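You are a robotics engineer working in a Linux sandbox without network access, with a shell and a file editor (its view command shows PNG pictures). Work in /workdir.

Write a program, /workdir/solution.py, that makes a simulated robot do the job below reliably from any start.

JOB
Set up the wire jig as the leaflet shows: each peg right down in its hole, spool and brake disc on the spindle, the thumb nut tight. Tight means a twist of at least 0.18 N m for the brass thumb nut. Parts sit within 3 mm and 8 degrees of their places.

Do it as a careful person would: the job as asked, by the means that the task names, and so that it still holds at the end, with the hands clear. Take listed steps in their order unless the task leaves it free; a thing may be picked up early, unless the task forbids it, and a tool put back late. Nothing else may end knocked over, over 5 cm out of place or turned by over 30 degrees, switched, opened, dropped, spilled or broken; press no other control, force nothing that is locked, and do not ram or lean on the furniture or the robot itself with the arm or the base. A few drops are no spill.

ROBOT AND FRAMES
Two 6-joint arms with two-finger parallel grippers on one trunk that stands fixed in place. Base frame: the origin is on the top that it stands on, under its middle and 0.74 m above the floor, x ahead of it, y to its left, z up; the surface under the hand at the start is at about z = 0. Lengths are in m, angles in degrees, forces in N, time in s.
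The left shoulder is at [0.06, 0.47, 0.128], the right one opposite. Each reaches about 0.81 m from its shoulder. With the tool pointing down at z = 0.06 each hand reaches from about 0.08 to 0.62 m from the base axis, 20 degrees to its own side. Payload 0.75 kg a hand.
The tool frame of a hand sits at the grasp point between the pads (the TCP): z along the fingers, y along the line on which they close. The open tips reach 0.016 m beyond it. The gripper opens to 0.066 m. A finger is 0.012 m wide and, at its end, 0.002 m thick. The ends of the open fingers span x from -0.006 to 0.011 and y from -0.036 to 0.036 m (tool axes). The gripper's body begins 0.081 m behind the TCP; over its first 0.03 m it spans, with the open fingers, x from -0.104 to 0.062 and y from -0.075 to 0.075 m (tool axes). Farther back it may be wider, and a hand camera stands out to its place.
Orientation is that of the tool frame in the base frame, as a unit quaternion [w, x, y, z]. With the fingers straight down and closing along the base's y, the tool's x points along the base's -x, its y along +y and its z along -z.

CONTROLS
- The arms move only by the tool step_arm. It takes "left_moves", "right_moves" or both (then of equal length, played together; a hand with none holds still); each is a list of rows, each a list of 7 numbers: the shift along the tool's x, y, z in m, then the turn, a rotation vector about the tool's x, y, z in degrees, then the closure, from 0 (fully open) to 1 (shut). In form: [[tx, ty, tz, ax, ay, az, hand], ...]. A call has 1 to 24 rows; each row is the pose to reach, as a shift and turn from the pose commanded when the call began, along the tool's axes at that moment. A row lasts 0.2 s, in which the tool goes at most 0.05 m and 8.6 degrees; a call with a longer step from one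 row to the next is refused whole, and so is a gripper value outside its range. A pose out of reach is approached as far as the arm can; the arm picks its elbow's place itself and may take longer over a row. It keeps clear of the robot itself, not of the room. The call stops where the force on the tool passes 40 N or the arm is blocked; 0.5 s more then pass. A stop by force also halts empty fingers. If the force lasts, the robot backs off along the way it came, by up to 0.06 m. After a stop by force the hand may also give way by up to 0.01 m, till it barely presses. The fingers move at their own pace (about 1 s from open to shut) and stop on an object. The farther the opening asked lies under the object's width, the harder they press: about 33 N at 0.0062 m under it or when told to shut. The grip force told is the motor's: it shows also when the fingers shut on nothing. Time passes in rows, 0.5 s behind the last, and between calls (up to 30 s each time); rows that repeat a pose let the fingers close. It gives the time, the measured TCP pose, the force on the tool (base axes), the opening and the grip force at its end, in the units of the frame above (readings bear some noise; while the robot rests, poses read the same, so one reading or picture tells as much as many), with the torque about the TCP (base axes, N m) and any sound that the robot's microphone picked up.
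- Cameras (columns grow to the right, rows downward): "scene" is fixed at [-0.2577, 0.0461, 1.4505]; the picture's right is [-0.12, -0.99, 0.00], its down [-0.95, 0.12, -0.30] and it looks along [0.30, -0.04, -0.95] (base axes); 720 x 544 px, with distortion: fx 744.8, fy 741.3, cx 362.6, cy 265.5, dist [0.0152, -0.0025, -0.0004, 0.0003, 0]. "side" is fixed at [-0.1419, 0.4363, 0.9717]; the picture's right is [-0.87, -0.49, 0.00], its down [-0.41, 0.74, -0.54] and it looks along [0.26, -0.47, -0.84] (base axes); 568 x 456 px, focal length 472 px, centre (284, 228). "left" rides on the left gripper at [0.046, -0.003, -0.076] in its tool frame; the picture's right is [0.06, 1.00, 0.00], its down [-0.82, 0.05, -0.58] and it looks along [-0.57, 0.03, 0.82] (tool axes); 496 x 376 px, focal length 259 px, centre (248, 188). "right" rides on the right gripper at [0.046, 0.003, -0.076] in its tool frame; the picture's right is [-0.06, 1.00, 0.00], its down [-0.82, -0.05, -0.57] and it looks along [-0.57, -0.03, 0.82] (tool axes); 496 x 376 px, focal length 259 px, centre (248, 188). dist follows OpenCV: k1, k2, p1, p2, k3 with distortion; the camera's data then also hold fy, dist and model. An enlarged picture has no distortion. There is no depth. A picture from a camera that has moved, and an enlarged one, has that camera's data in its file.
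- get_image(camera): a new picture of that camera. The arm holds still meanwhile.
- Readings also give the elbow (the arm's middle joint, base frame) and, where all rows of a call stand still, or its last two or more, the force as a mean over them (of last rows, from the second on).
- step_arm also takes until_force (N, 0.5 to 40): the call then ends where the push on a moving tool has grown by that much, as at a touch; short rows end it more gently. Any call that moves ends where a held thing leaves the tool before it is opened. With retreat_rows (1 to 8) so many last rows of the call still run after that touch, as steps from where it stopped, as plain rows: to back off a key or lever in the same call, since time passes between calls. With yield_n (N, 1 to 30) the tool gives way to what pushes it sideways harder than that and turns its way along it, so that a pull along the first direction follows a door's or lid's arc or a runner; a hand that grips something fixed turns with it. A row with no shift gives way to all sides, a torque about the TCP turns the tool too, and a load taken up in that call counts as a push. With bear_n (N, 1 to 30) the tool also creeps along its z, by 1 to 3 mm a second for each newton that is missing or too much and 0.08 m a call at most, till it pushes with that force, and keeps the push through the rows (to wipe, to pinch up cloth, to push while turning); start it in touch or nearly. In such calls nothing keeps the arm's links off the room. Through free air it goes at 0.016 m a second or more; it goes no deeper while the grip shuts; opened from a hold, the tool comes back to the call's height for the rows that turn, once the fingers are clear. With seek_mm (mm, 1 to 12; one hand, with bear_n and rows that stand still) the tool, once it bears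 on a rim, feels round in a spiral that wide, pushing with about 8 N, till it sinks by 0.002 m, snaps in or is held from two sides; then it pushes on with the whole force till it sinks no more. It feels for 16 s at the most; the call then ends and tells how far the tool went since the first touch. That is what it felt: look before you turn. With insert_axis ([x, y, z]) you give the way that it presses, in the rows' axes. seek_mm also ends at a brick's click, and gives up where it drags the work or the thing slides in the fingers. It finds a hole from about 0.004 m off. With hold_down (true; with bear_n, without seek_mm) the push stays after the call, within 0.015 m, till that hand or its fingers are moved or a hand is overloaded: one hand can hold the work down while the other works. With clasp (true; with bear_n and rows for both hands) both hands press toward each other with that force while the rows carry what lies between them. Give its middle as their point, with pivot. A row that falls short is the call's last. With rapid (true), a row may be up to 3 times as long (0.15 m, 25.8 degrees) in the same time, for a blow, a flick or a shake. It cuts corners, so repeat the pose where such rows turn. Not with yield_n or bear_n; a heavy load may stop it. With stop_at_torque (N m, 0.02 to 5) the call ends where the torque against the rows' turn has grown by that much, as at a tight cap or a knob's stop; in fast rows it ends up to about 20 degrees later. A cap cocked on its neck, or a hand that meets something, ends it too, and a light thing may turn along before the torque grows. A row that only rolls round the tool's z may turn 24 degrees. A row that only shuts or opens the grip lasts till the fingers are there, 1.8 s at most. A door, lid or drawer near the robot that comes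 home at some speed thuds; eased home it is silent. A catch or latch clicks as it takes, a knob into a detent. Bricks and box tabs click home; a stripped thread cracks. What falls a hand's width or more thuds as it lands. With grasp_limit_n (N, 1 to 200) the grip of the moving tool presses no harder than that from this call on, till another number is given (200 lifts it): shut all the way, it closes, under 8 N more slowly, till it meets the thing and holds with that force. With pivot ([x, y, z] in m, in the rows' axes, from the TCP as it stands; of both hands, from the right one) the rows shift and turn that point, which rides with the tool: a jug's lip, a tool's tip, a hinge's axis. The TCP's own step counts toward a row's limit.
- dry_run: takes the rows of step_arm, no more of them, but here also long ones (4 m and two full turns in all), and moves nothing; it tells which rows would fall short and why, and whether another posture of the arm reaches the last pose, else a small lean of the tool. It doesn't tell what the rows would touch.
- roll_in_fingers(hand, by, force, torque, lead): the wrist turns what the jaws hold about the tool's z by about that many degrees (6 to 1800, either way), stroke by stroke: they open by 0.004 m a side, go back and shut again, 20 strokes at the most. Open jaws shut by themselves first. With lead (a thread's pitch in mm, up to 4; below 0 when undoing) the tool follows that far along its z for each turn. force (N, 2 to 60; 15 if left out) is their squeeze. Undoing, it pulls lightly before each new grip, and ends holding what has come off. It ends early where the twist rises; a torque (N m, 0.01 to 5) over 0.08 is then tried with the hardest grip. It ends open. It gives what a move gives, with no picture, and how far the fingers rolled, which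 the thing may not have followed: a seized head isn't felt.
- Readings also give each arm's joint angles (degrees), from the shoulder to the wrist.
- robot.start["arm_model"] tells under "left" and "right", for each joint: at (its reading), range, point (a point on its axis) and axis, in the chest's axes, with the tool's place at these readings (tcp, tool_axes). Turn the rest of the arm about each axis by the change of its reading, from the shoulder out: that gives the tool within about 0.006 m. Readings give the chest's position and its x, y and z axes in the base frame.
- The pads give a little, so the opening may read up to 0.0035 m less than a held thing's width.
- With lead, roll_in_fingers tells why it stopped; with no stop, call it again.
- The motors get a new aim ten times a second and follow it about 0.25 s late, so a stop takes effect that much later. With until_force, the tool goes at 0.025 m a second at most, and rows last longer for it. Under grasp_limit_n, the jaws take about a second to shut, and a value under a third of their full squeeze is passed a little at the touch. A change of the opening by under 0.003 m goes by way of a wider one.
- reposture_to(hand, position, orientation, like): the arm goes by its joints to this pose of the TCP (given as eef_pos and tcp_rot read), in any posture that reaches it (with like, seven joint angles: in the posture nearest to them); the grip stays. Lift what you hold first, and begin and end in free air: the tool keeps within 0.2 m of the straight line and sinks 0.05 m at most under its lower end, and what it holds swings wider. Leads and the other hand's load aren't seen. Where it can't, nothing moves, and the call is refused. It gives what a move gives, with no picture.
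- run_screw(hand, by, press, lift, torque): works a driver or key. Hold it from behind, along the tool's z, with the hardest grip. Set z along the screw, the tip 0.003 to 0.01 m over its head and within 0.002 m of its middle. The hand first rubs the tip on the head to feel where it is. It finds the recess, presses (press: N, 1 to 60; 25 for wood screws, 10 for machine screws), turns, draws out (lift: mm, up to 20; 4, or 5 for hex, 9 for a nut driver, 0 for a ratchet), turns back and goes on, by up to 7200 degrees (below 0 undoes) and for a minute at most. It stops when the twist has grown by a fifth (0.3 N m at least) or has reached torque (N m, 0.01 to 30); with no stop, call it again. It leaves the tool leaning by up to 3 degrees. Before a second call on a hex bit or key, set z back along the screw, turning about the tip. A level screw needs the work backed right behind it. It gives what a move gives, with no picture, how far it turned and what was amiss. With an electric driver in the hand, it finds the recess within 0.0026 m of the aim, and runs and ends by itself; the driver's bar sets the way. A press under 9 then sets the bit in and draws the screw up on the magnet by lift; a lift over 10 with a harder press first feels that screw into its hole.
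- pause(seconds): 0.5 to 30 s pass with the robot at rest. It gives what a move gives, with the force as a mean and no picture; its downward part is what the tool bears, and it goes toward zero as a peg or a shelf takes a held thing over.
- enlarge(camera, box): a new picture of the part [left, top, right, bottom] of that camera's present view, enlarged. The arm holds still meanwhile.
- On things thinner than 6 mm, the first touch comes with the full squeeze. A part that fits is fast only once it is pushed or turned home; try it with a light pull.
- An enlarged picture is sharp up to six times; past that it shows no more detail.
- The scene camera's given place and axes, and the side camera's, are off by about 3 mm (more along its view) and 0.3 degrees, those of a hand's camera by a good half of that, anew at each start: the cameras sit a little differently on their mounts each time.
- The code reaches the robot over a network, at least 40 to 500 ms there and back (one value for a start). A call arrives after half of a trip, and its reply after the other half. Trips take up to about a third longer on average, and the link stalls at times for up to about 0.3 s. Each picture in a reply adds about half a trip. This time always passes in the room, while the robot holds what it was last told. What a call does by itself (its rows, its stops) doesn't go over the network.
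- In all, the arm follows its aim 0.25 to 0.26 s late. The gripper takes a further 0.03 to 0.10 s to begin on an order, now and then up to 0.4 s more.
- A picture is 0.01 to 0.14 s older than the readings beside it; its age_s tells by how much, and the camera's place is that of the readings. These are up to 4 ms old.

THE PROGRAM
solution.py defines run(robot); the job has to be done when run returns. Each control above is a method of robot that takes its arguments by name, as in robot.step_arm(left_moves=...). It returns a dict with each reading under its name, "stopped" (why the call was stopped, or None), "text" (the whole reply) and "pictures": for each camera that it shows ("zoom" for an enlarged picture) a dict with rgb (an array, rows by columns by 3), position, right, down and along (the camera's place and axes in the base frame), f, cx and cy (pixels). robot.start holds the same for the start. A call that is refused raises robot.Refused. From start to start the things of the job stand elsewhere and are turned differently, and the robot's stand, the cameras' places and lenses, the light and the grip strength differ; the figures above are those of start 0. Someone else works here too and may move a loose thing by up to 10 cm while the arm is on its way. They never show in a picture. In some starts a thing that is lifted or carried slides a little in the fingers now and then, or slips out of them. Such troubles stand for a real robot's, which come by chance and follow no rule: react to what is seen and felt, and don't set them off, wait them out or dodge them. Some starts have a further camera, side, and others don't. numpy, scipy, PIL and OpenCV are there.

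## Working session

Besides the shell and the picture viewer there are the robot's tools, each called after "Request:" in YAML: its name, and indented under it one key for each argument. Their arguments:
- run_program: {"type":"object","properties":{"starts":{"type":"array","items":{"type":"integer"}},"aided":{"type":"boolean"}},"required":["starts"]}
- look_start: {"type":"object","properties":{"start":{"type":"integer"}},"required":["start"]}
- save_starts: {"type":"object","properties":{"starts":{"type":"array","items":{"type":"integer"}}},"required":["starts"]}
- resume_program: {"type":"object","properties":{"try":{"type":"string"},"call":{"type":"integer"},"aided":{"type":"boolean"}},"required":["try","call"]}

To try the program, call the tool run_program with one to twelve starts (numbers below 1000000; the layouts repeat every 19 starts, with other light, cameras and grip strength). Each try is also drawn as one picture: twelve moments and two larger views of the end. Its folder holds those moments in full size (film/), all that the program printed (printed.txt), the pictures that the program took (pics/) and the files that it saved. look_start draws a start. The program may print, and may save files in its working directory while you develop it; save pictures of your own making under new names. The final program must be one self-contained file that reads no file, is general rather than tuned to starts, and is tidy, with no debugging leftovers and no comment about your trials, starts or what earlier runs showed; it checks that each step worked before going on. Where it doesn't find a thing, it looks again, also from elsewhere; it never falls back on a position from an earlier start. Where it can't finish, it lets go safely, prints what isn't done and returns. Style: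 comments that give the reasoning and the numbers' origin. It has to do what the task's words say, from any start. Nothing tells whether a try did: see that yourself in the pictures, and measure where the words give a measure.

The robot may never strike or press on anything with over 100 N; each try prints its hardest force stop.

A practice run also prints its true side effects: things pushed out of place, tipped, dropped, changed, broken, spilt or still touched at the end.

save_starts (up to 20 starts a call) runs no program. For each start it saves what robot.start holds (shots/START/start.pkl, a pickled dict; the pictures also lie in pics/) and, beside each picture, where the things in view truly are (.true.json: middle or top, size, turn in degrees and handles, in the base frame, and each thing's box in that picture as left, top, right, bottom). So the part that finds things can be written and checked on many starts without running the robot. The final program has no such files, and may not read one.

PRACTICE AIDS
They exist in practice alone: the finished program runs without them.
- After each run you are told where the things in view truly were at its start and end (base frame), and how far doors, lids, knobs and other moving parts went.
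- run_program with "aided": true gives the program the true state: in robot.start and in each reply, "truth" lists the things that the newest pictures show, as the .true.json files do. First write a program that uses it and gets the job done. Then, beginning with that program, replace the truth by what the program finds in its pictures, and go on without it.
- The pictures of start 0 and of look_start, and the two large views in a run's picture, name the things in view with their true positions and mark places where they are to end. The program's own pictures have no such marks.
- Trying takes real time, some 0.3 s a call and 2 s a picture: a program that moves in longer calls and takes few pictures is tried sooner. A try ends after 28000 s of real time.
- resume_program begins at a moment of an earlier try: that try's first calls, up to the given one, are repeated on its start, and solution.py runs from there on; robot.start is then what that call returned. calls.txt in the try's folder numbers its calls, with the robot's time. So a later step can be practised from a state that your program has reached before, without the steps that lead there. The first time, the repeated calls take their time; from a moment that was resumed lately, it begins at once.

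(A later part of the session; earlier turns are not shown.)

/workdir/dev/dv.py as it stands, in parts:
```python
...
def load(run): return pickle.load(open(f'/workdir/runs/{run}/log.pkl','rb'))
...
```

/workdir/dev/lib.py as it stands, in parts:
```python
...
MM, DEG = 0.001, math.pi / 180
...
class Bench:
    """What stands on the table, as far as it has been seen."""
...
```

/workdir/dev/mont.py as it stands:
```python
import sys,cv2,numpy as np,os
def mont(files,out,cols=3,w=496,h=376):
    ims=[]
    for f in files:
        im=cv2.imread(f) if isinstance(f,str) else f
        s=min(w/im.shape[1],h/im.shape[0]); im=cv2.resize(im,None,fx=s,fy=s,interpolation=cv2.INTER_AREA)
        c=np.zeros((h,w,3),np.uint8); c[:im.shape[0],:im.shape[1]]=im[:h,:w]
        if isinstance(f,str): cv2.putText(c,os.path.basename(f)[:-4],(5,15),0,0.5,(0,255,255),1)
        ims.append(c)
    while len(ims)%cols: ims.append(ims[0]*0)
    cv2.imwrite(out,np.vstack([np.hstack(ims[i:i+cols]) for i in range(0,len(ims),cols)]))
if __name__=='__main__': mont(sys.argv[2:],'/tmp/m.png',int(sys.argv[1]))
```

Request:
run_program:
  starts: [19,3]

```text
start 19: the program ran to its end; ended at 1894 s after 1169 calls; force stops 4, the hardest at 58 N; side effects: none; picture: runs/016_start19/film.png
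truly, at the start (base frame, m): large black peg middle [0.145, 0.293, 0.025], turned -115.0 degrees; large black peg middle [0.149, 0.181, 0.025], turned -115.0 degrees; medium red peg middle [0.078, 0.268, 0.025], turned -115.0 degrees; medium red peg middle [0.19, 0.272, 0.025], turned -115.0 degrees; medium red peg middle [0.103, 0.202, 0.025], turned -115.0 degrees; small white peg middle [0.099, 0.314, 0.025], turned -115.0 degrees; small white peg middle [0.169, 0.227, 0.025], turned -115.0 degrees; small white peg middle [0.058, 0.223, 0.025], turned -115.0 degrees; small white peg middle [0.124, 0.248, 0.025], turned -115.0 degrees; jig wire spool middle [0.017, -0.218, 0.013], turned -88.0 degrees; brake disc middle [0.195, -0.263, 0.005], turned 74.0 degrees; brass thumb nut middle [0.122, -0.251, 0.007], turned 94.0 degrees; brass wire spool middle [0.48, -0.545, 0.013], turned -90.0 degrees; copper wire spool middle [0.51, -0.465, 0.013], turned -90.0 degrees; peg block middle [0.124, 0.248, 0.011], turned -115.0 degrees
truly, at the end (base frame, m): large black peg middle [0.207, -0.047, 0.03], turned -130.0 degrees; large black peg middle [0.207, 0.017, 0.03], turned -116.0 degrees; medium red peg middle [0.175, 0.049, 0.03], turned -99.0 degrees; medium red peg middle [0.111, -0.015, 0.03], turned -145.0 degrees; medium red peg middle [0.175, -0.079, 0.03], turned -116.0 degrees; small white peg middle [0.239, -0.015, 0.03], turned -114.0 degrees; small white peg middle [0.143, 0.017, 0.03], turned -129.0 degrees; small white peg middle [0.057, 0.224, 0.025], turned -114.0 degrees; small white peg middle [0.143, -0.047, 0.03], turned -115.0 degrees; jig wire spool middle [0.175, -0.143, 0.031], turned -118.0 degrees; brake disc middle [0.175, -0.143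, 0.049], turned 89.0 degrees; brass thumb nut middle [0.175, -0.143, 0.061], turned 67.0 degrees; peg block middle [0.124, 0.249, 0.011], turned -114.0 degrees; brass wire spool middle [0.48, -0.545, 0.013], turned -90.0 degrees; copper wire spool middle [0.51, -0.465, 0.013], turned -90.0 degrees
no white peg is to be found
no white peg is to be found
no white peg is to be found
no white peg is to be found
the right arm was stopped: stopped in row 9 (right hand): the force on the tool passed its limit at 57 N (the readings are from after the stop); the commanded pose is now the measured one
the right arm was stopped: stopped in row 8 (right hand): the force on the tool passed its limit at 54 N (the readings are from after the stop); the commanded pose is now the measured one
the right arm was stopped: stopped in row 10 (right hand): the force on the tool passed its limit at 58 N (the readings are from after the stop); the commanded pose is now the measured one
the fingers didn't shut on the thumb nut
DONE 10

start 3: the program ran to its end; ended at 1537 s after 1009 calls; force stops 1, the hardest at 57 N; side effects: none; picture: runs/016_start3/film.png
truly, at the start (base frame, m): large black peg middle [0.329, 0.305, 0.025], turned -78.0 degrees; large black peg middle [0.399, 0.217, 0.025], turned -78.0 degrees; medium red peg middle [0.29, 0.245, 0.025], turned -78.0 degrees; medium red peg middle [0.378, 0.315, 0.025], turned -78.0 degrees; medium red peg middle [0.35, 0.207, 0.025], turned -78.0 degrees; small white peg middle [0.28, 0.294, 0.025], turned -78.0 degrees; small white peg middle [0.388, 0.266, 0.025], turned -78.0 degrees; small white peg middle [0.322, 0.139, 0.006], turned 11.0 degrees; small white peg middle [0.339, 0.256, 0.025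], turned -78.0 degrees; jig wire spool middle [0.198, -0.316, 0.013], turned 34.0 degrees; brake disc middle [0.368, -0.321, 0.005], turned 31.0 degrees; brass thumb nut middle [0.208, -0.432, 0.007], turned -78.0 degrees; peg block middle [0.339, 0.256, 0.011], turned -78.0 degrees; leaflet middle [0.543, -0.059, 0.133], turned -90.0 degrees
truly, at the end (base frame, m): large black peg middle [0.169, 0.182, 0.011], turned -117.0 degrees; large black peg middle [0.307, 0.017, 0.03], turned -108.0 degrees; medium red peg middle [0.211, -0.015, 0.03], turned -105.0 degrees; medium red peg middle [0.275, -0.079, 0.03], turned -123.0 degrees; medium red peg middle [0.275, 0.049, 0.03], turned -92.0 degrees; small white peg middle [0.243, -0.047, 0.03], turned -109.0 degrees; small white peg middle [0.243, 0.017, 0.03], turned -109.0 degrees; small white peg middle [0.339, -0.015, 0.03], turned -62.0 degrees; small white peg middle [0.275, -0.015, 0.03], turned -108.0 degrees; jig wire spool middle [0.275, -0.143, 0.031], turned 51.0 degrees; brake disc middle [0.275, -0.143, 0.049], turned 61.0 degrees; brass thumb nut middle [0.275, -0.143, 0.061], turned -61.0 degrees; peg block middle [0.339, 0.256, 0.011], turned -78.0 degrees; brass wire spool middle [0.58, -0.545, 0.013], turned -90.0 degrees; copper wire spool middle [0.61, -0.465, 0.013], turned -90.0 degrees
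the black peg doesn't go in
no black peg is to be found
no black peg is to be found
no black peg is to be found
no black peg is to be found
the fingers didn't shut on the thumb nut
the right arm was stopped: stopped in row 10 (right hand): the force on the tool passed its limit at 57 N (the readings are from after the stop); the commanded pose is now the measured one
the fingers didn't shut on the thumb nut
the right arm was stopped: stopped in row 1 (right hand): the held thing left the tool; the commanded pose is now the measured one
DONE 10
```

```bash
cd /workdir
grep -v '^block\|^sight\|^plan\|^push\|^dab' runs/016_start19/dbg.txt | cut -c1-200 | head -150
```

```text
leaflet 0.63 [0.24, 0.26, 0.52, 0.52]
leaflet 0.65 [0.23, 0.24, 0.26, 0.59]
jig 25 2.0207222 1.2033867 [175.77 -11.69  26.  ] -89.91
errors left [ 0.97  0.47  0.12 -3.48  1.54  0.81] [5.59 1.32 0.34]
errors right [ 0.5  -0.3  -0.32 -1.06  1.23 -2.31] [ 5.04  3.89 -1.26]
anchor [170.47 -14.23  26.  ] -89.88
anchor [170.38 -14.25  26.  ] -89.88
anchor [170.37 -14.25  26.  ] -89.88
anchor [170.37 -14.25  26.  ] -89.88
anchor [170.37 -14.25  26.  ] -89.88
panel 0.74
pattern {2: 'r', 6: 'w', 8: 'w', 10: 'r', 12: 'w', 14: 'r', 16: 'b', 18: 'b', 22: 'w'} [170.37 -14.25  26.  ]
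loose bla0.76(155,293,1) bla0.75(159,179,1) red0.74(89,268,1) red0.73(114,201,1) spo0.72(25,-223,1) red0.67(202,271,1) whi0.64(110,313,1) thu0.63(132,-257,1) whi0.63(181,225,1) whi0.60(67,221,1) bra0.
== black peg 0 68.90
identify black peg [0.16 0.17 0.12 0.17 0.19 0.14 0.   0.12 0.12 0.17 0.16] [-13.88   6.67   3.  ]
loose bla0.75(155,293,1) bla0.75(160,180,1) red0.73(89,268,1) spo0.72(25,-223,1) red0.71(114,201,1) thu0.66(132,-257,1) red0.66(202,272,1) whi0.62(181,225,1) whi0.62(110,313,1) whi0.61(67,221,1) whi0.
identify black peg [0.15 0.13 0.11 0.08 0.   0.09 0.18 0.13 0.   0.1  0.15] [-9.42  1.15  3.  ]
identify black peg [0.2  0.2  0.   0.3  0.17 0.   0.   0.35 0.17 0.   0.2 ] [-13.91   3.95   3.  ]
loose red0.73(89,268,1) spo0.72(25,-223,1) red0.71(114,201,1) thu0.66(132,-257,1) red0.66(202,272,1) whi0.62(181,225,1) whi0.62(110,313,1) whi0.61(67,221,1) whi0.60(135,247,1) bra0.60(206,-269,1) bla0
identify black peg [0.66 0.43] [ 0.23 -0.58  0.  ]
refit 0.67 [-0.25  0.15  0.  ]
at grasp [0.1  0.08 0.35]
hold 0.63 [ 0.43  0.04 -0.34] -0.30 22.60
hold 0.64 [ 0.3   0.09 -0.17] 0.18 22.60
seated black peg 0.80 [ 0.24 -0.22 -0.87] 0.63 [0.31 0.09 1.07] True 165.30
== black peg 0 165.30
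loose red0.75(114,201,1) bla0.74(155,293,1) red0.73(89,268,1) spo0.73(25,-223,1) red0.66(202,272,1) whi0.65(181,225,1) thu0.65(132,-257,1) whi0.64(110,313,1) whi0.62(135,246,1) whi0.60(67,221,1) bra0.
identify black peg [0.13 0.1  0.12 0.16 0.18 0.15 0.   0.1  0.11 0.2  0.13] [-11.2   -8.05   3.  ]
loose red0.75(114,201,1) red0.73(89,268,1) spo0.73(25,-223,1) red0.66(202,272,1) whi0.65(181,225,1) thu0.65(132,-257,1) whi0.64(110,313,1) whi0.62(135,246,1) whi0.60(67,221,1) bra0.59(206,-270,1) spa0
loose red0.75(114,201,1) red0.73(89,268,1) spo0.73(12,-218,1) red0.66(202,272,1) whi0.65(181,225,1) thu0.65(132,-257,1) whi0.64(110,313,1) whi0.62(135,246,1) whi0.60(67,221,1) bra0.59(206,-270,1) spa0
loose red0.75(114,201,1) red0.73(89,268,1) spo0.73(12,-218,1) red0.66(202,272,1) bra0.65(190,-261,1) whi0.65(181,225,1) thu0.65(132,-257,1) whi0.64(110,313,1) whi0.62(135,246,1) whi0.60(67,221,1) spa0
loose red0.75(114,201,1) red0.73(89,268,1) spo0.73(12,-218,1) red0.68(185,274,1) red0.66(202,272,1) bra0.65(190,-261,1) whi0.65(181,225,1) thu0.65(132,-257,1) whi0.64(110,313,1) whi0.62(135,246,1) whi
loose red0.75(114,201,1) red0.74(74,268,1) spo0.73(12,-218,1) red0.68(185,274,1) bla0.68(139,293,1) red0.66(202,272,1) bra0.65(190,-261,1) whi0.65(181,225,1) thu0.65(132,-257,1) whi0.64(110,313,1) whi
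identify black peg [0.69 0.47] [0.92 0.7  0.  ]
refit 0.70 [-0.38  0.22  0.  ]
at grasp [-0.67 -0.13  0.03]
hold 0.57 [-0.39  0.13  0.31] -0.50 22.60
hold 0.59 [ 0.25  0.04 -0.39] -0.31 22.60
seated black peg 0.80 [ 0.04 -0.22 -0.98] 0.70 [-0.06  0.28  1.  ] True 294.40
== red peg 0 294.40
identify red peg [0.   0.17 0.17 0.21 0.2  0.19 0.18 0.16 0.25 0.09 0.  ] [-13.94   1.17   0.  ]
loose red0.75(89,268,1) spo0.73(12,-218,1) red0.72(114,201,1) red0.69(202,272,1) whi0.66(135,246,1) whi0.63(68,222,1) thu0.62(132,-257,1) whi0.62(181,226,1) whi0.61(110,314,1) bra0.59(206,-270,1) spa0
identify red peg [0.29 0.2  0.1  0.18 0.17 0.17 0.11 0.2  0.2  0.22 0.29] [-13.89   0.47   0.  ]
identify red peg [0.   0.   0.27 0.34 0.09 0.19 0.14 0.12 0.11 0.18 0.  ] [-14.     2.91  -0.  ]
identify red peg [0.16 0.13 0.22 0.21 0.18 0.18 0.18 0.19 0.15 0.14 0.16] [-14.    -3.96  -0.  ]
loose spo0.73(12,-218,1) whi0.66(135,246,1) whi0.63(68,222,1) thu0.62(132,-257,1) whi0.62(181,226,1) whi0.61(110,314,1) bra0.59(206,-270,1) spa0.39(525,-474,1) spa0.36(495,-555,1)
loose spo0.74(12,-218,1) thu0.68(118,-251,1) whi0.66(135,246,1) whi0.63(68,222,1) whi0.62(181,226,1) whi0.61(110,314,1) bra0.59(206,-270,1) spa0.39(525,-474,1) spa0.36(495,-555,1)
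loose spo0.74(12,-218,1) bra0.69(189,-261,1) thu0.68(118,-251,1) whi0.66(135,246,1) whi0.63(68,222,1) whi0.62(181,226,1) whi0.61(110,314,1) spa0.39(525,-474,1) spa0.36(495,-555,1)
loose spo0.74(12,-218,1) bra0.69(189,-261,1) thu0.68(118,-251,1) whi0.66(135,246,1) whi0.63(68,222,1) whi0.62(181,226,1) whi0.61(110,314,1) red0.59(185,273,1) spa0.39(525,-474,1) spa0.36(495,-555,1)
identify red peg [0.58 0.32] [ 0.36 -0.15  0.  ]
refit 0.62 [-0.07  0.14  0.  ]
at grasp [ 0.33 -0.41 -0.87]
hold 0.58 [-0.42 -0.08  0.41] -0.48 16.50
hold 0.63 [ 0.32  0.   -0.51] -0.22 16.50
seated red peg 0.74 [ 0.05 -0.42 -0.85] 0.65 [0.15 0.13 1.02] True 425.10
== red peg 0 425.10
loose spo0.74(12,-218,1) red0.73(114,201,1) red0.73(89,268,1) thu0.64(132,-257,1) whi0.61(135,247,1) whi0.61(181,226,1) whi0.60(110,314,1) whi0.60(68,222,1) bra0.60(206,-270,1) spa0.40(525,-474,1) spa
identify red peg [0.22 0.18 0.18 0.15 0.26 0.15 0.18 0.17 0.22 0.07 0.22] [-13.99   2.1    0.  ]
identify red peg [0.25 0.21 0.15 0.17 0.21 0.22 0.19 0.18 0.19 0.26 0.25] [-13.97   2.3    0.  ]
loose spo0.74(12,-218,1) thu0.64(132,-257,1) whi0.61(135,247,1) whi0.61(181,226,1) whi0.60(110,314,1) whi0.60(68,222,1) bra0.60(206,-270,1) spa0.40(525,-474,1) spa0.36(495,-555,1)
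loose spo0.74(12,-218,1) thu0.64(132,-257,1) whi0.61(135,247,1) whi0.61(181,226,1) whi0.60(110,314,1) whi0.60(68,222,1) bra0.60(206,-270,1) spa0.40(525,-474,1) spa0.36(495,-555,1)
loose spo0.74(12,-218,1) bra0.67(190,-261,1) thu0.64(132,-257,1) whi0.61(135,247,1) whi0.61(181,226,1) whi0.60(110,314,1) whi0.60(68,222,1) spa0.40(525,-474,1) spa0.36(495,-555,1)
loose spo0.74(12,-218,1) bra0.67(190,-261,1) thu0.64(132,-257,1) whi0.61(135,247,1) whi0.61(181,226,1) whi0.60(110,314,1) whi0.60(68,222,1) spa0.40(525,-474,1) spa0.36(495,-555,1)
loose red0.77(74,269,1) spo0.74(12,-218,1) bra0.67(190,-261,1) red0.65(99,202,1) thu0.64(132,-257,1) whi0.61(135,247,1) whi0.61(181,226,1) whi0.60(110,314,1) whi0.60(68,222,1) whi0.60(165,227,1) whi0.
identify red peg [0.72 0.43] [-0.02  0.25  0.  ]
refit 0.59 [-0.   -0.12  0.  ]
at grasp [-0.14  0.05  0.15]
hold 0.50 [-0.75 -0.08 -0.47] -1.35 16.60
hold 0.49 [ 0.59  0.03 -0.53] -0.66 16.60
seated red peg 0.79 [ 0.08 -0.27 -0.91] 0.69 [0.04 0.17 1.14] True 548.00
== red peg 0 548.00
identify red peg [0.66 0.41] [-0.15  0.56  0.  ]
refit 0.76 [-0.14  0.22  0.  ]
at grasp [ 0.27 -0.39  0.52]
hold 0.51 [ 0.04  0.07 -0.7 ] 0.27 16.60
hold 0.50 [-0.2  -0.03 -0.68] -0.76 16.60
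seated red peg 0.83 [ 0.19 -0.21 -0.86] 0.66 [0.05 0.3  1.  ] True 578.10
== white peg 0 578.10
identify white peg [0.11 0.09 0.1  0.1  0.   0.19 0.   0.17 0.   0.14 0.11] [-11.11 -11.15  -3.  ]
loose spo0.74(12,-218,1) whi0.63(135,247,1) thu0.62(132,-257,1) whi0.62(110,313,1) whi0.60(68,222,1) bra0.59(206,-270,1) whi0.58(181,226,1) spa0.39(525,-474,1) spa0.36(495,-555,1)
identify white peg [0.24 0.2  0.15 0.   0.14 0.17 0.17 0.11 0.16 0.16 0.24] [-13.67   1.55   0.  ]
identify white peg [0. 0. 0. 0. 0. 0. 0. 0. 0. 0. 0.] [-13.99   0.36   0.  ]
identify white peg [0.   0.   0.   0.   0.   0.16 0.   0.   0.   0.   0.  ] [-11.99  -9.61  -3.  ]
identify white peg [0.09 0.05 0.11 0.13 0.15 0.11 0.18 0.11 0.16 0.09 0.09] [-13.63   2.37  -3.  ]
loose spo0.74(12,-218,1) thu0.62(132,-257,1) bra0.59(206,-270,1) spa0.39(525,-474,1) spa0.36(495,-555,1)
loose spo0.74(12,-218,1) thu0.64(119,-251,1) bra0.59(206,-270,1) spa0.39(525,-474,1) spa0.36(495,-555,1)
loose spo0.74(12,-218,1) bra0.65(190,-261,1) thu0.64(119,-251,1) spa0.39(525,-474,1) spa0.36(495,-555,1)
loose spo0.74(12,-218,1) bra0.65(190,-261,1) thu0.64(119,-251,1) spa0.39(525,-474,1) spa0.36(495,-555,1)
loose spo0.74(12,-218,1) bra0.65(190,-261,1) thu0.64(119,-251,1) whi0.63(94,314,1) whi0.52(119,249,1) whi0.51(165,227,1) whi0.46(53,223,1) whi0.40(93,68,0) spa0.39(525,-474,1) spa0.36(495,-555,1)
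identify white peg [0.   0.   0.   0.   0.12 0.14 0.   0.   0.   0.15 0.  ] [-2.21 -3.55 -3.  ]
identify white peg [0.   0.   0.14 0.15 0.   0.   0.14 0.12 0.   0.   0.  ] [ 0.76 -8.18 -3.  ]
identify white peg [0.63 0.43] [-0.13  0.26  0.  ]
refit 0.67 [-0.32  0.21  0.  ]
at grasp [ 0.77 -0.17  0.01]
hold 0.47 [-0.5  -0.06  0.37] 0.11 10.60
hold 0.51 [ 0.33 -0.02 -0.84] -0.10 10.60
seated white peg 0.76 [ 0.21  0.24 -0.12] 0.75 [0.14 0.6  1.  ] True 735.50
== white peg 0 735.50
identify white peg [0.   0.   0.17 0.1  0.   0.   0.17 0.12 0.   0.12 0.  ] [-2.31 -7.57 -3.  ]
loose spo0.74(12,-218,1) whi0.63(135,247,1) thu0.62(132,-257,1) whi0.62(110,314,1) whi0.60(68,222,1) bra0.59(206,-270,1) whi0.40(93,68,0) spa0.39(525,-474,1) spa0.36(495,-555,1)
identify white peg [0.21 0.17 0.14 0.14 0.01 0.16 0.17 0.1  0.14 0.   0.21] [-6.03 -0.88  0.  ]
identify white peg [0. 0. 0. 0. 0. 0. 0. 0. 0. 0. 0.] [-14.    1.6   0. ]
identify white peg [0.31 0.   0.   0.   0.   0.11 0.   0.   0.   0.   0.31] [-14.     1.29   0.  ]
identify white peg [0.18 0.34 0.07 0.22 0.18 0.19 0.09 0.14 0.11 0.13] [-2.14 -0.14 -0.  ]
loose spo0.74(12,-218,1) thu0.62(132,-257,1) bra0.59(206,-270,1) spa0.39(525,-474,1) spa0.36(495,-555,1)
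loose spo0.74(12,-218,1) thu0.68(119,-251,1) bra0.59(206,-270,1) spa0.39(525,-474,1) spa0.36(495,-555,1)
loose spo0.74(12,-218,1) bra0.69(190,-261,1) thu0.68(119,-251,1) spa0.39(525,-474,1) spa0.36(495,-555,1)
loose spo0.74(12,-218,1) bra0.69(190,-261,1) thu0.68(119,-251,1) spa0.39(525,-474,1) whi0.38(370,128,1) spa0.36(495,-555,1)
identify white peg [0.19 0.23 0.13 0.21 0.27 0.21 0.14 0.19 0.06 0.24] [  4.52 -12.8  -24.  ]
loose spo0.74(12,-218,1) bra0.69(190,-261,1) thu0.68(119,-251,1) whi0.58(95,315,1) whi0.56(119,248,1) whi0.50(53,223,1) spa0.39(525,-474,1) spa0.36(495,-555,1)
identify white peg [0.36 0.34 0.24 0.21 0.   0.06 0.22 0.18 0.15 0.08 0.36] [ 0.33 -0.34  0.  ]
identify white peg [0.58 0.39] [ 0.42 -0.09  0.  ]
refit 0.72 [-0.09  0.02  0.  ]
at grasp [ 0.12 -0.21  0.12]
hold 0.55 [-0.46 -0.01  0.04] -0.43 10.60
hold 0.57 [-0.15 -0.02  0.35] -0.41 10.60
seated white peg 0.76 [-0.45  0.02 -0.46] 0.71 [-0.61  0.54  1.  ] True 891.00
== white peg 0 891.00
identify white peg [0.   0.   0.12 0.11 0.   0.11 0.11 0.   0.   0.13 0.  ] [-3.06 -3.96 -3.  ]
loose spo0.74(12,-218,1) thu0.64(132,-257,1) whi0.60(110,314,1) bra0.59(206,-269,1) whi0.54(67,222,1) spa0.41(525,-474,1) spa0.36(495,-555,1)
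identify white peg [0.17 0.11 0.   0.17 0.07 0.15 0.   0.14 0.09 0.   0.17] [-13.96   1.1    0.  ]
identify white peg [0. 0. 0. 0. 0. 0. 0. 0. 0. 0. 0.] [-13.89   1.89   0.  ]
loose spo0.74(12,-218,1) thu0.64(132,-257,1) bra0.59(206,-269,1) whi0.41(380,-93,0) spa0.41(525,-474,1) spa0.36(495,-555,1)
identify white peg [0.26 0.11 0.13 0.26 0.16 0.07 0.18 0.23 0.24] [-0.03 11.46 -0.  ]
loose spo0.74(12,-218,1) thu0.64(119,-251,1) bra0.59(206,-269,1) spa0.41(525,-474,1) spa0.36(495,-555,1)
loose spo0.74(12,-218,1) thu0.64(119,-251,1) bra0.63(190,-261,1) spa0.41(525,-474,1) spa0.36(495,-555,1)
loose spo0.74(12,-218,1) thu0.64(119,-251,1) bra0.63(190,-261,1) spa0.41(525,-474,1) spa0.36(495,-555,1)
loose spo0.74(12,-218,1) thu0.64(119,-251,1) bra0.63(190,-261,1) whi0.63(94,314,1) whi0.44(53,223,1) spa0.41(525,-474,1) whi0.38(93,67,0) spa0.36(495,-555,1)
identify white peg [0.41 0.21 0.25 0.24 0.05 0.06 0.25 0.21 0.15 0.13 0.41] [0.19 0.92 0.  ]
identify white peg [0.   0.   0.15 0.   0.09 0.   0.   0.   0.15 0.14 0.  ] [-12.66  -4.11  -3.  ]
identify white peg [0.3  0.33 0.08 0.19 0.13 0.29 0.1  0.05 0.1  0.15] [ 0.14  1.15 -0.  ]
TROUBLE no white peg is to be found
== white peg 1 1024.00
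seated white peg 0.00 [-0.09  0.31 -0.48] 0.10 [ 0.01 -0.1   9.35] True 1027.30
seated white peg 0.00 [0.19 0.17 0.25] 0.07 [0.11 0.03 9.48] True 1032.00
loose spo0.74(12,-218,1) thu0.64(132,-257,1) whi0.60(110,314,1) bra0.60(206,-270,1) whi0.52(67,222,1) spa0.39(525,-474,1) spa0.36(495,-555,1)
identify white peg [0.14 0.09 0.12 0.19 0.13 0.19 0.   0.12 0.11 0.   0.14] [-13.99   2.1   -3.  ]
identify white peg [0. 0. 0. 0. 0. 0. 0. 0. 0. 0. 0.] [-13.97   1.69   0.  ]
loose spo0.74(12,-218,1) thu0.64(132,-257,1) bra0.60(206,-270,1) whi0.40(92,61,0) spa0.39(525,-474,1) spa0.36(495,-555,1)
identify white peg [0.22 0.32 0.1  0.21 0.12 0.28 0.12 0.16 0.08 0.15] [ 1.16  6.95 -0.  ]
loose spo0.74(12,-218,1) thu0.64(132,-257,1) bra0.60(206,-270,1) spa0.39(525,-474,1) spa0.36(495,-555,1)
loose spo0.74(12,-218,1) bra0.66(190,-261,1) thu0.64(132,-257,1) whi0.39(376,-201,0) spa0.39(525,-474,1) spa0.36(495,-555,1)
identify white peg [0.18 0.17 0.01 0.19 0.02 0.2  0.19 0.24 0.05] [ -4.35 -13.11  -0.  ]
loose spo0.74(12,-218,1) bra0.66(190,-261,1) thu0.64(132,-257,1) spa0.39(525,-474,1) spa0.36(495,-555,1)
loose spo0.74(12,-218,1) bra0.66(190,-261,1) thu0.64(132,-257,1) whi0.60(94,314,1) whi0.45(52,223,1) spa0.39(525,-474,1) spa0.36(495,-555,1) whi0.36(93,68,0)
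identify white peg [0.   0.   0.   0.   0.17 0.   0.   0.   0.   0.13 0.  ] [-7.51  2.6  -3.  ]
identify white peg [0.   0.   0.16 0.12 0.   0.   0.   0.12 0.   0.   0.  ] [-1.31 -9.51 -3.  ]
identify white peg [0.2  0.31 0.1  0.23 0.19 0.18 0.03 0.15 0.13 0.07] [-2.16 -0.18 -0.  ]
TROUBLE no white peg is to be found
== white peg 2 1158.90
```

```bash
cd /workdir; grep -v '^block\|^sight\|^plan\|^loose' runs/016_start19/dbg.txt | cut -c1-200 | awk '/== spool/{p=1} p' | head -90; cat > dev/idx.py <<'E'
from dv import *
L=[e for e in load(sys.argv[1]) if e['kind'] in('pic','scene')]
tag,part=sys.argv[2],sys.argv[3] if len(sys.argv)>3 else ''
print(' '.join(f"{k}:{e['time']:.0f}({e['guess'][0,3]*1e3:.0f},{e['guess'][1,3]*1e3:.0f})" for k,e in enumerate(L) if e['tag']==tag and e.get('part','').startswith(part) and 'guess' in e))
E
cd dev; python3 idx.py 016_start19 locate white
```

```text
== spool 0 1558.30
identify spool [0.61] [0.3 0.2 0. ]
refit 0.65 [ 0.09 -0.35  0.  ]
at grasp [0.18 0.72 0.27]
hold 0.64 [-0.83  0.33  1.02] -0.62 53.80
dab 0 [0. 0.] [ 0.25  0.58 -5.94] [1.5, -1.0, 1.2]
push [-0.18 -0.04 -0.5 ] [1.2, 1.0, 7.7]
hold 0.52 [-0.03 -0.02 -0.31] -1.75 53.80
seated spool 0.60 [-0.13 -0.04  0.45] 0.56 [-0.11 -0.3   1.01] True 1596.30
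== brake disc 0 1596.30
identify brake disc [0.59] [ 0.95 -1.11  0.  ]
refit 0.75 [ 0.18 -0.36  0.  ]
at grasp [0.35 0.9  0.57]
hold 0.70 [-0.56  0.06 -0.06] -1.36 33.80
dab 0 [0. 0.] [ 0.24  1.26 -5.14] [0.8, 0.1, 3.4]
push [ 0.14 -0.35 -0.18] [0.5, -2.3, 9.6]
hold 0.63 [-0.02  0.11 -0.37] -2.63 33.80
seated brake disc 0.65 [0.19 0.25 0.25] 0.65 [0.14 0.13 1.01] True 1626.90
== thumb nut 0 1626.90
identify thumb nut [0.63 0.37] [-0.43  0.31  0.  ]
refit 0.48 [ 0.08 -0.47  0.  ]
at grasp [ 0.69 -0.44 -0.16]
hold 0.51 [ 0.34  0.2  -1.07] 0.32 26.20
dab 0 [0. 0.] [-0.26  0.11 -6.39] [1.1, -0.8, 3.3]
push [ 0.14 -0.8   1.62] [-0.9, -4.6, 16.4]
push [ 0.11 -0.67  1.41] [-2.9, -5.3, 18.5]
hold 0.60 [ 0.19 -0.08 -0.19] -0.14 26.20
twist -0.03 [-0.3, -2.2, 10.4]
stroke False 7.00 [-0.46 -0.4  -1.02] 27.50 0.09 -156.32 158.68
twist 0.04 [0.5, -0.8, 0.7]
stroke False 5.91 [-0.17 -0.23 -0.31] 26.70 0.06 -156.32 158.68
twist 0.03 [-0.7, -2.1, 2.0]
stroke False 4.81 [-0.02  0.22  0.62] 27.50 0.07 -156.32 158.68
twist 0.10 [1.9, 3.0, 5.9]
stroke False 3.72 [-0.07  0.17 -0.89] 27.00 0.11 -156.32 158.68
twist 0.09 [1.9, 0.4, 3.2]
stroke False 2.63 [-0.51 -0.59 -0.16] 27.40 0.14 -156.32 158.68
twist 0.04 [-0.7, -1.7, 0.3]
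stroke False 1.53 [-0.37 -0.67 -0.78] 27.50 0.13 -156.32 158.68
twist -0.00 [0.3, -0.4, 3.3]
stroke False 0.44 [-0.4  -0.26 -0.45] 26.90 0.12 -156.32 158.68
twist 0.23 [1.2, 18.2, -7.8]
TROUBLE the right arm was stopped: stopped in row 9 (right hand): the force on the tool passed its limit at 57 N (the readings are from after the stop); the commanded pose is now the measured one
== thumb nut 1 1767.00
seated thumb nut 0.44 [-0.33 -0.8   0.93] 0.44 [-0.36 -0.8   1.01] True 1769.50
refit 0.49 [-0.2 -0.3  0. ]
at grasp [-0.9   0.39  0.23]
slip stop
TROUBLE the right arm was stopped: stopped in row 8 (right hand): the force on the tool passed its limit at 54 N (the readings are from after the stop); the commanded pose is now the measured one
== thumb nut 2 1792.80
seated thumb nut 0.47 [-0.38 -0.78  0.81] 0.45 [-0.38 -0.79  1.  ] True 1795.50
refit 0.53 [-0.08 -0.2   0.  ]
at grasp [0.52 0.1  0.05]
slip stop
TROUBLE the right arm was stopped: stopped in row 10 (right hand): the force on the tool passed its limit at 58 N (the readings are from after the stop); the commanded pose is now the measured one
== thumb nut 3 1819.50
seated thumb nut 0.48 [-0.34 -0.78  0.9 ] 0.47 [-0.35 -0.8   1.  ] True 1821.90
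refit 0.51 [-0.18 -0.52  0.  ]
at grasp [-0.71 -0.5  -0.12]
twist -0.08 [0.4, 1.8, 0.3]
stroke False 0.91 [-0.78 -0.8   0.58] 26.70 0.13 -156.39 158.61
slip stop
stroke True 0.00 [-15.01   5.1   -5.55] 0.00 0.63 -156.39 158.61
TROUBLE the fingers didn't shut on the thumb nut
seated black peg 0.00 [0. 0. 0.] 0.00 [0. 0. 6.] False 1875.30
seated black peg 0.66 [ 0.74 -0.8  -0.85] 0.47 [-0.06  0.78  1.  ] True 1880.50
seated black peg 0.69 [ 0.36 -0.61 -0.71] 0.19 [ 0.24 -0.07  1.7 ] True 1880.50
seated red peg 0.00 [0. 0. 0.] 0.00 [0. 0. 6.] False 1880.50
seated red peg 0.69 [-0.   -0.7  -0.41] 0.61 [-0.21  0.63  1.  ] True 1884.40
seated red peg 0.81 [ 0.37 -0.31 -0.44] 0.66 [-0.66  0.32  1.  ] True 1884.40
seated red peg 0.52 [ 0.35 -0.21  0.05] 0.43 [-0.36  0.8   1.  ] True 1884.40
seated white peg 0.68 [0.27 0.38 0.21] 0.68 [-0.06  0.8   1.  ] True 1884.40
seated white peg 0.48 [ 0.08 -0.09 -0.26] 0.26 [-0.49  0.8   1.  ] True 1884.40
seated white peg 0.00 [0. 0. 0.] 0.00 [0. 0. 6.] True 1884.40
seated white peg 0.51 [ 0.24  0.16 -0.03] 0.37 [-0.3  0.8  1. ] True 1889.80
friction [array([0.35, 0.33, 0.39, 0.1 , 0.13, 0.37]), array([0.44, 0.46, 0.44, 0.21, 0.23, 0.33])]
169:584(135,247) 179:603(135,247) 180:612(110,313) 181:619(68,222) 182:624(181,226) 203:695(94,314) 204:702(119,249) 205:707(165,227) 212:740(53,223) 222:760(135,247) 223:770(110,314) 224:777(68,222) 225:781(102,68) 242:839(370,128) 247:857(95,315) 248:861(119,248) 255:896(53,223) 265:921(110,314) 266:930(67,222) 271:953(380,-102) 288:1009(94,314) 289:1019(53,223) 290:1024(102,67) 304:1056(110,314) 305:1066(67,222) 310:1084(92,52) 319:1117(376,-210) 328:1148(94,314) 329:1155(52,223) 330:1159(102,68) 344:1196(110,314) 345:1203(68,222) 366:1274(94,314) 367:1284(101,69) 368:1289(53,224) 382:1322(110,314) 383:1332(67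,222) 388:1354(380,-103) 405:1409(94,314) 406:1419(102,69) 407:1424(53,223) 417:1447(110,314) 418:1457(68,222) 439:1528(94,314)
```

```bash
cd /workdir/dev; cat > mv.py <<'E'
from dv import *
L=[e for e in load(sys.argv[1]) if e['kind']=='move']; t0,t1=float(sys.argv[2]),float(sys.argv[3])
for e in L:
    r=e['r']; s=e['side']
    if t0<=r['time']<=t1:
        print(f"{r['time']:.1f} {e['tag']} n{len(e['aims'])} {e['options'] or ''} tcp",e['T'][:3,3]*1e3,'q',np.round(e['q']/DEG,1),'aim-q',np.round((e['aims'][-1]-e['q'])/DEG,1),'w%.1f g%.0f'%(r[s+'_grip_width']*1e3,r[s+'_finger_force']),'F',r[s+'_contact_force'],'tz',r[s+'_ft_torque'][2],(r['stopped'] or '')[:60])
E
python3 mv.py 016_start19 1738 1768; echo;  python3 mv.py 016_start19 1775 1793; grep -n 'time\|^[0-9]' ../runs/016_start19/calls.txt | tail -3
```

```text
1738.0 thread n2 {'grasp_limit_n': 11} tcp [ 170.97 -141.61   78.3 ] q [  70.8    4.4  114.6    0.9   60.  -155.8] aim-q [ 0.  -0.7  0.1 -0.1 -0.1  0. ] w27.5 g9 F [-1.5, -3.8, -0.4] tz -0.03 
1738.8 thread n1  tcp [ 171.07 -141.61   78.1 ] q [  70.8    4.4  114.6    0.9   60.  -155.8] aim-q [ 0.  -0.1  0.5 -0.  -0.5  0. ] w27.5 g10 F [-0.3, -1.9, 6.6] tz 0.0 
1742.8 thread n17  tcp [ 170.75 -141.7    76.17] q [ 70.8   4.4 115.    1.   59.3 158.3] aim-q [ 0.  -0.1  0.1 -0.1  0.1  0.3] w27.4 g8 F [0.3, -0.4, 3.3] tz 0.1 
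1743.8 thread n2  tcp [ 170.75 -141.7    76.17] q [ 70.8   4.4 115.    1.   59.3 158.3] aim-q [ 0.  -0.7  0.   0.  -0.1  0. ] w27.4 g9 F [-1.2, -2.8, -0.6] tz -0.02 
1744.9 thread n2  tcp [ 170.63 -140.5    76.15] q [ 70.8   4.5 114.9   1.1  59.1 158.4] aim-q [ 0.  -0.8  0.1 -0.2  0.1 -0.1] w42.4 g0 F [1.1, 1.6, -1.1] tz 0.06 
1748.9 thread n17  tcp [ 170.13 -140.71   76.25] q [  70.8    4.5  114.9    1.2   59.3 -156. ] aim-q [-0.  -0.8  0.1 -0.3 -0.  -0.3] w42.4 g0 F [1.1, 4.0, -0.2] tz -0.12 
1749.7 thread n1  tcp [ 171.15 -142.42   76.68] q [  70.6    4.5  114.8    1.2   59.8 -156.1] aim-q [-0.2 -0.2 -0.5 -0.3  0.2  0.1] w42.4 g0 F [-2.9, -5.9, -0.8] tz 0.01 
1750.7 thread n2  tcp [ 171.25 -142.42   76.78] q [  70.5    4.5  114.7    1.2   59.9 -156.2] aim-q [ 0.1 -0.7  0.1 -0.1 -0.2  0.1] w42.4 g0 F [-1.8, -5.4, -1.1] tz 0.13 
1752.8 thread n2 {'grasp_limit_n': 11} tcp [ 171.05 -142.02   76.88] q [  70.6    4.5  114.7    1.2   59.8 -156. ] aim-q [-0.  -0.7  0.1  0.  -0.2 -0. ] w26.9 g9 F [-1.0, -4.3, 0.0] tz 0.04 
1753.6 thread n1  tcp [ 171.05 -141.92   76.88] q [  70.7    4.5  114.7    1.2   59.8 -156. ] aim-q [-0.  -0.1  0.6  0.  -0.6 -0. ] w26.9 g9 F [-0.6, -1.8, 6.9] tz 0.01 
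1757.6 thread n17  tcp [ 166.5  -126.65   75.55] q [ 71.9   5.3 114.    1.6  57.1 158.2] aim-q [-1.3 -0.9  1.3 -0.5  2.1  0.5] w14.9 g3 F [1.2, 18.2, -7.8] tz 0.33 
1758.6 thread n2  tcp [ 169.17 -125.84   76.14] q [ 71.6   5.3 113.8   1.6  56.9 158.2] aim-q [ 0.3 -0.7  0.1  0.   0.1  0. ] w8.2 g21 F [3.3, 3.0, -0.3] tz -0.01 
1760.0 thread n2  tcp [ 167.95 -125.25   76.03] q [ 71.6   5.4 113.8   1.9  56.9 158.1] aim-q [ 0.3 -0.8  0.2 -0.3  0.1  0.1] w42.1 g0 F [1.0, 2.1, -0.5] tz -0.05 
1762.2 thread n17  tcp [ 135.72 -141.02   76.09] q [ 74.7   4.2 115.4   4.3  61.4  18.7] aim-q [  -2.8    0.5   -1.4   -2.7   -4.3 -175. ] w42.1 g0 F [-0.1, -4.1, -0.8] tz 0.08 stopped in row 9 (right hand): the force on the tool passed 
1763.2 thread n2  tcp [ 135.6  -139.73   76.78] q [ 74.8   4.1 115.3   4.4  61.3  18.8] aim-q [-0.  -0.7  0.1 -0.1 -0.  -0.1] w42.1 g0 F [0.8, 4.3, -1.5] tz -0.13 
1764.3 thread n2  tcp [ 132.   -138.55   77.06] q [ 75.2   4.2 115.2   4.8  61.3  18.7] aim-q [-0.5 -0.7  0.2 -0.5 -0.  -0. ] w53.8 g0 F [-1.9, 3.1, -2.1] tz -0.11 
1765.7 thread n4  tcp [ 133.3  -136.94   94.92] q [ 75.2   2.9 113.    4.4  64.7  19.4] aim-q [ 0.  -1.3  0.2  0.1 -0.3 -0.3] w54.1 g0 F [0.4, -0.2, -4.7] tz 0.06 
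1767.0 thread n3  tcp [ 132.42 -138.17  128.35] q [ 75.    0.1 109.5   4.8  70.8  19.3] aim-q [ 0.2 -1.  -0.3 -0.1  0.  -0.2] w54.1 g0 F [0.3, 0.5, -5.0] tz 0.06 

1775.0 verify n4  tcp [ 171.38 -141.02   77.87] q [ 70.8   4.5 114.5   0.9  60.   -1.5] aim-q [-0.4 -0.3  0.7  0.4 -0.2 -0.2] w43.4 g0 F [-1.2, 0.9, 3.0] tz 0.03 
1775.9 verify n1  tcp [ 170.2  -143.72   75.68] q [ 70.8   4.5 114.9   1.   60.   -1.4] aim-q [ 0.  -0.7  0.2  0.3  0.1 -0.1] w43.4 g0 F [0.8, 2.4, -0.4] tz 0.01 
1776.7 verify n1  tcp [ 169.27 -142.05   77.66] q [ 70.7   4.5 114.5   1.6  60.4  -1.9] aim-q [ 0.1 -0.7 -0.2 -0.3 -0.5  0.1] w43.4 g0 F [-1.7, -3.0, -2.8] tz -0.06 
1777.4 verify n1  tcp [ 169.38 -142.54   76.76] q [ 70.8   4.5 114.7   1.4  60.1  -1.7] aim-q [-0.  -0.7  0.4 -0.5 -0.4  0.5] w43.4 g0 F [0.9, 4.3, 0.0] tz 0.07 
1778.2 verify n1  tcp [ 171.31 -142.91   76.69] q [ 70.8   4.5 114.7   0.7  60.1  -0.8] aim-q [-0.  -0.7  0.   0.2 -0.4 -0.4] w43.4 g0 F [1.2, 0.4, -0.9] tz 0.03 
1779.2 verify n2  tcp [ 171.5  -142.3    76.58] q [ 70.8   4.5 114.8   0.7  59.8  -0.8] aim-q [-0.  -0.7 -0.1  0.   0.2 -0. ] w43.4 g0 F [0.8, 1.7, 0.8] tz 0.03 
1780.6 verify n2 {'grasp_limit_n': 200} tcp [ 170.9  -142.31   76.68] q [ 70.9   4.5 114.7   0.7  59.9  -0.8] aim-q [-0.1 -0.7 -0.  -0.   0.1  0. ] w26.9 g33 F [-1.9, -1.2, 0.1] tz -0.02 
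1781.7 verify n2 {'grasp_limit_n': 11} tcp [ 170.9  -142.31   76.68] q [ 70.9   4.5 114.7   0.7  59.9  -0.8] aim-q [-0.1 -0.7 -0.  -0.   0.1  0. ] w27.4 g12 F [-0.6, -1.0, -0.2] tz 0.04 
1783.7 verify n10  tcp [ 160.08 -135.74   77.11] q [ 72.4   4.5 114.6   1.7  59.2 105.8] aim-q [-1.7 -0.7  0.1 -1.   0.7 53.4] w19.5 g2 F [0.2, 2.7, -1.1] tz -0.1 stopped in row 8 (right hand): the held thing left the tool;
1784.7 verify n2  tcp [ 160.07 -135.84   77.1 ] q [ 72.4   4.5 114.6   1.8  59.2 105.4] aim-q [ 0.1 -0.7 -0.  -0.1 -0.1  0.4] w19.2 g9 F [3.4, 9.4, -0.2] tz 0.0 
1786.0 verify n2  tcp [ 159.97 -135.85   78.49] q [ 72.4   4.3 114.7   1.8  59.2 105.4] aim-q [ 0.1 -0.4 -0.1 -0.1 -0.1  0.3] w42.2 g0 F [1.7, 6.4, -1.9] tz -0.01 
1788.1 verify n14  tcp [ 154.91 -161.66   77.9 ] q [ 71.9   3.1 116.5   1.8  63.9 -22.2] aim-q [   0.6    0.8   -1.9   -0.1   -4.8 -133.7] w42.2 g0 F [-0.6, -0.5, -0.7] tz 0.08 stopped in row 8 (right hand): the force on the tool passed 
1789.1 verify n2  tcp [ 154.71 -161.86   78.  ] q [ 71.9   3.  116.5   1.8  63.9 -22.1] aim-q [-0.  -0.6 -0.  -0.  -0.1 -0. ] w42.2 g0 F [1.0, 5.2, -2.0] tz 0.04 
1790.3 verify n2  tcp [ 154.71 -161.86   78.1 ] q [ 71.9   3.  116.5   1.8  64.  -22.1] aim-q [-0.  -0.6 -0.  -0.  -0.1 -0. ] w54.2 g0 F [2.0, 3.0, -2.7] tz 0.09 
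1791.7 verify n4  tcp [ 154.36 -161.59   96.83] q [ 71.9   1.2 114.7   1.9  67.3 -22.3] aim-q [ 0.  -0.8 -0.2 -0.1 -0.2  0.1] w54.2 g0 F [0.6, 1.2, -4.5] tz 0.04 
1792.8 verify n3  tcp [ 153.94 -162.02  129.8 ] q [ 71.9  -1.3 111.    1.9  73.6 -22.2] aim-q [-0.  -0.8 -0.5 -0.3  0.1  0.5] w54.2 g0 F [-0.5, 1.0, -4.7] tz 0.06 
1167:1167 1889.9 s get_image
1168:1168 1890.1 s enlarge
1169:1169 1894.1 s step_arm
```

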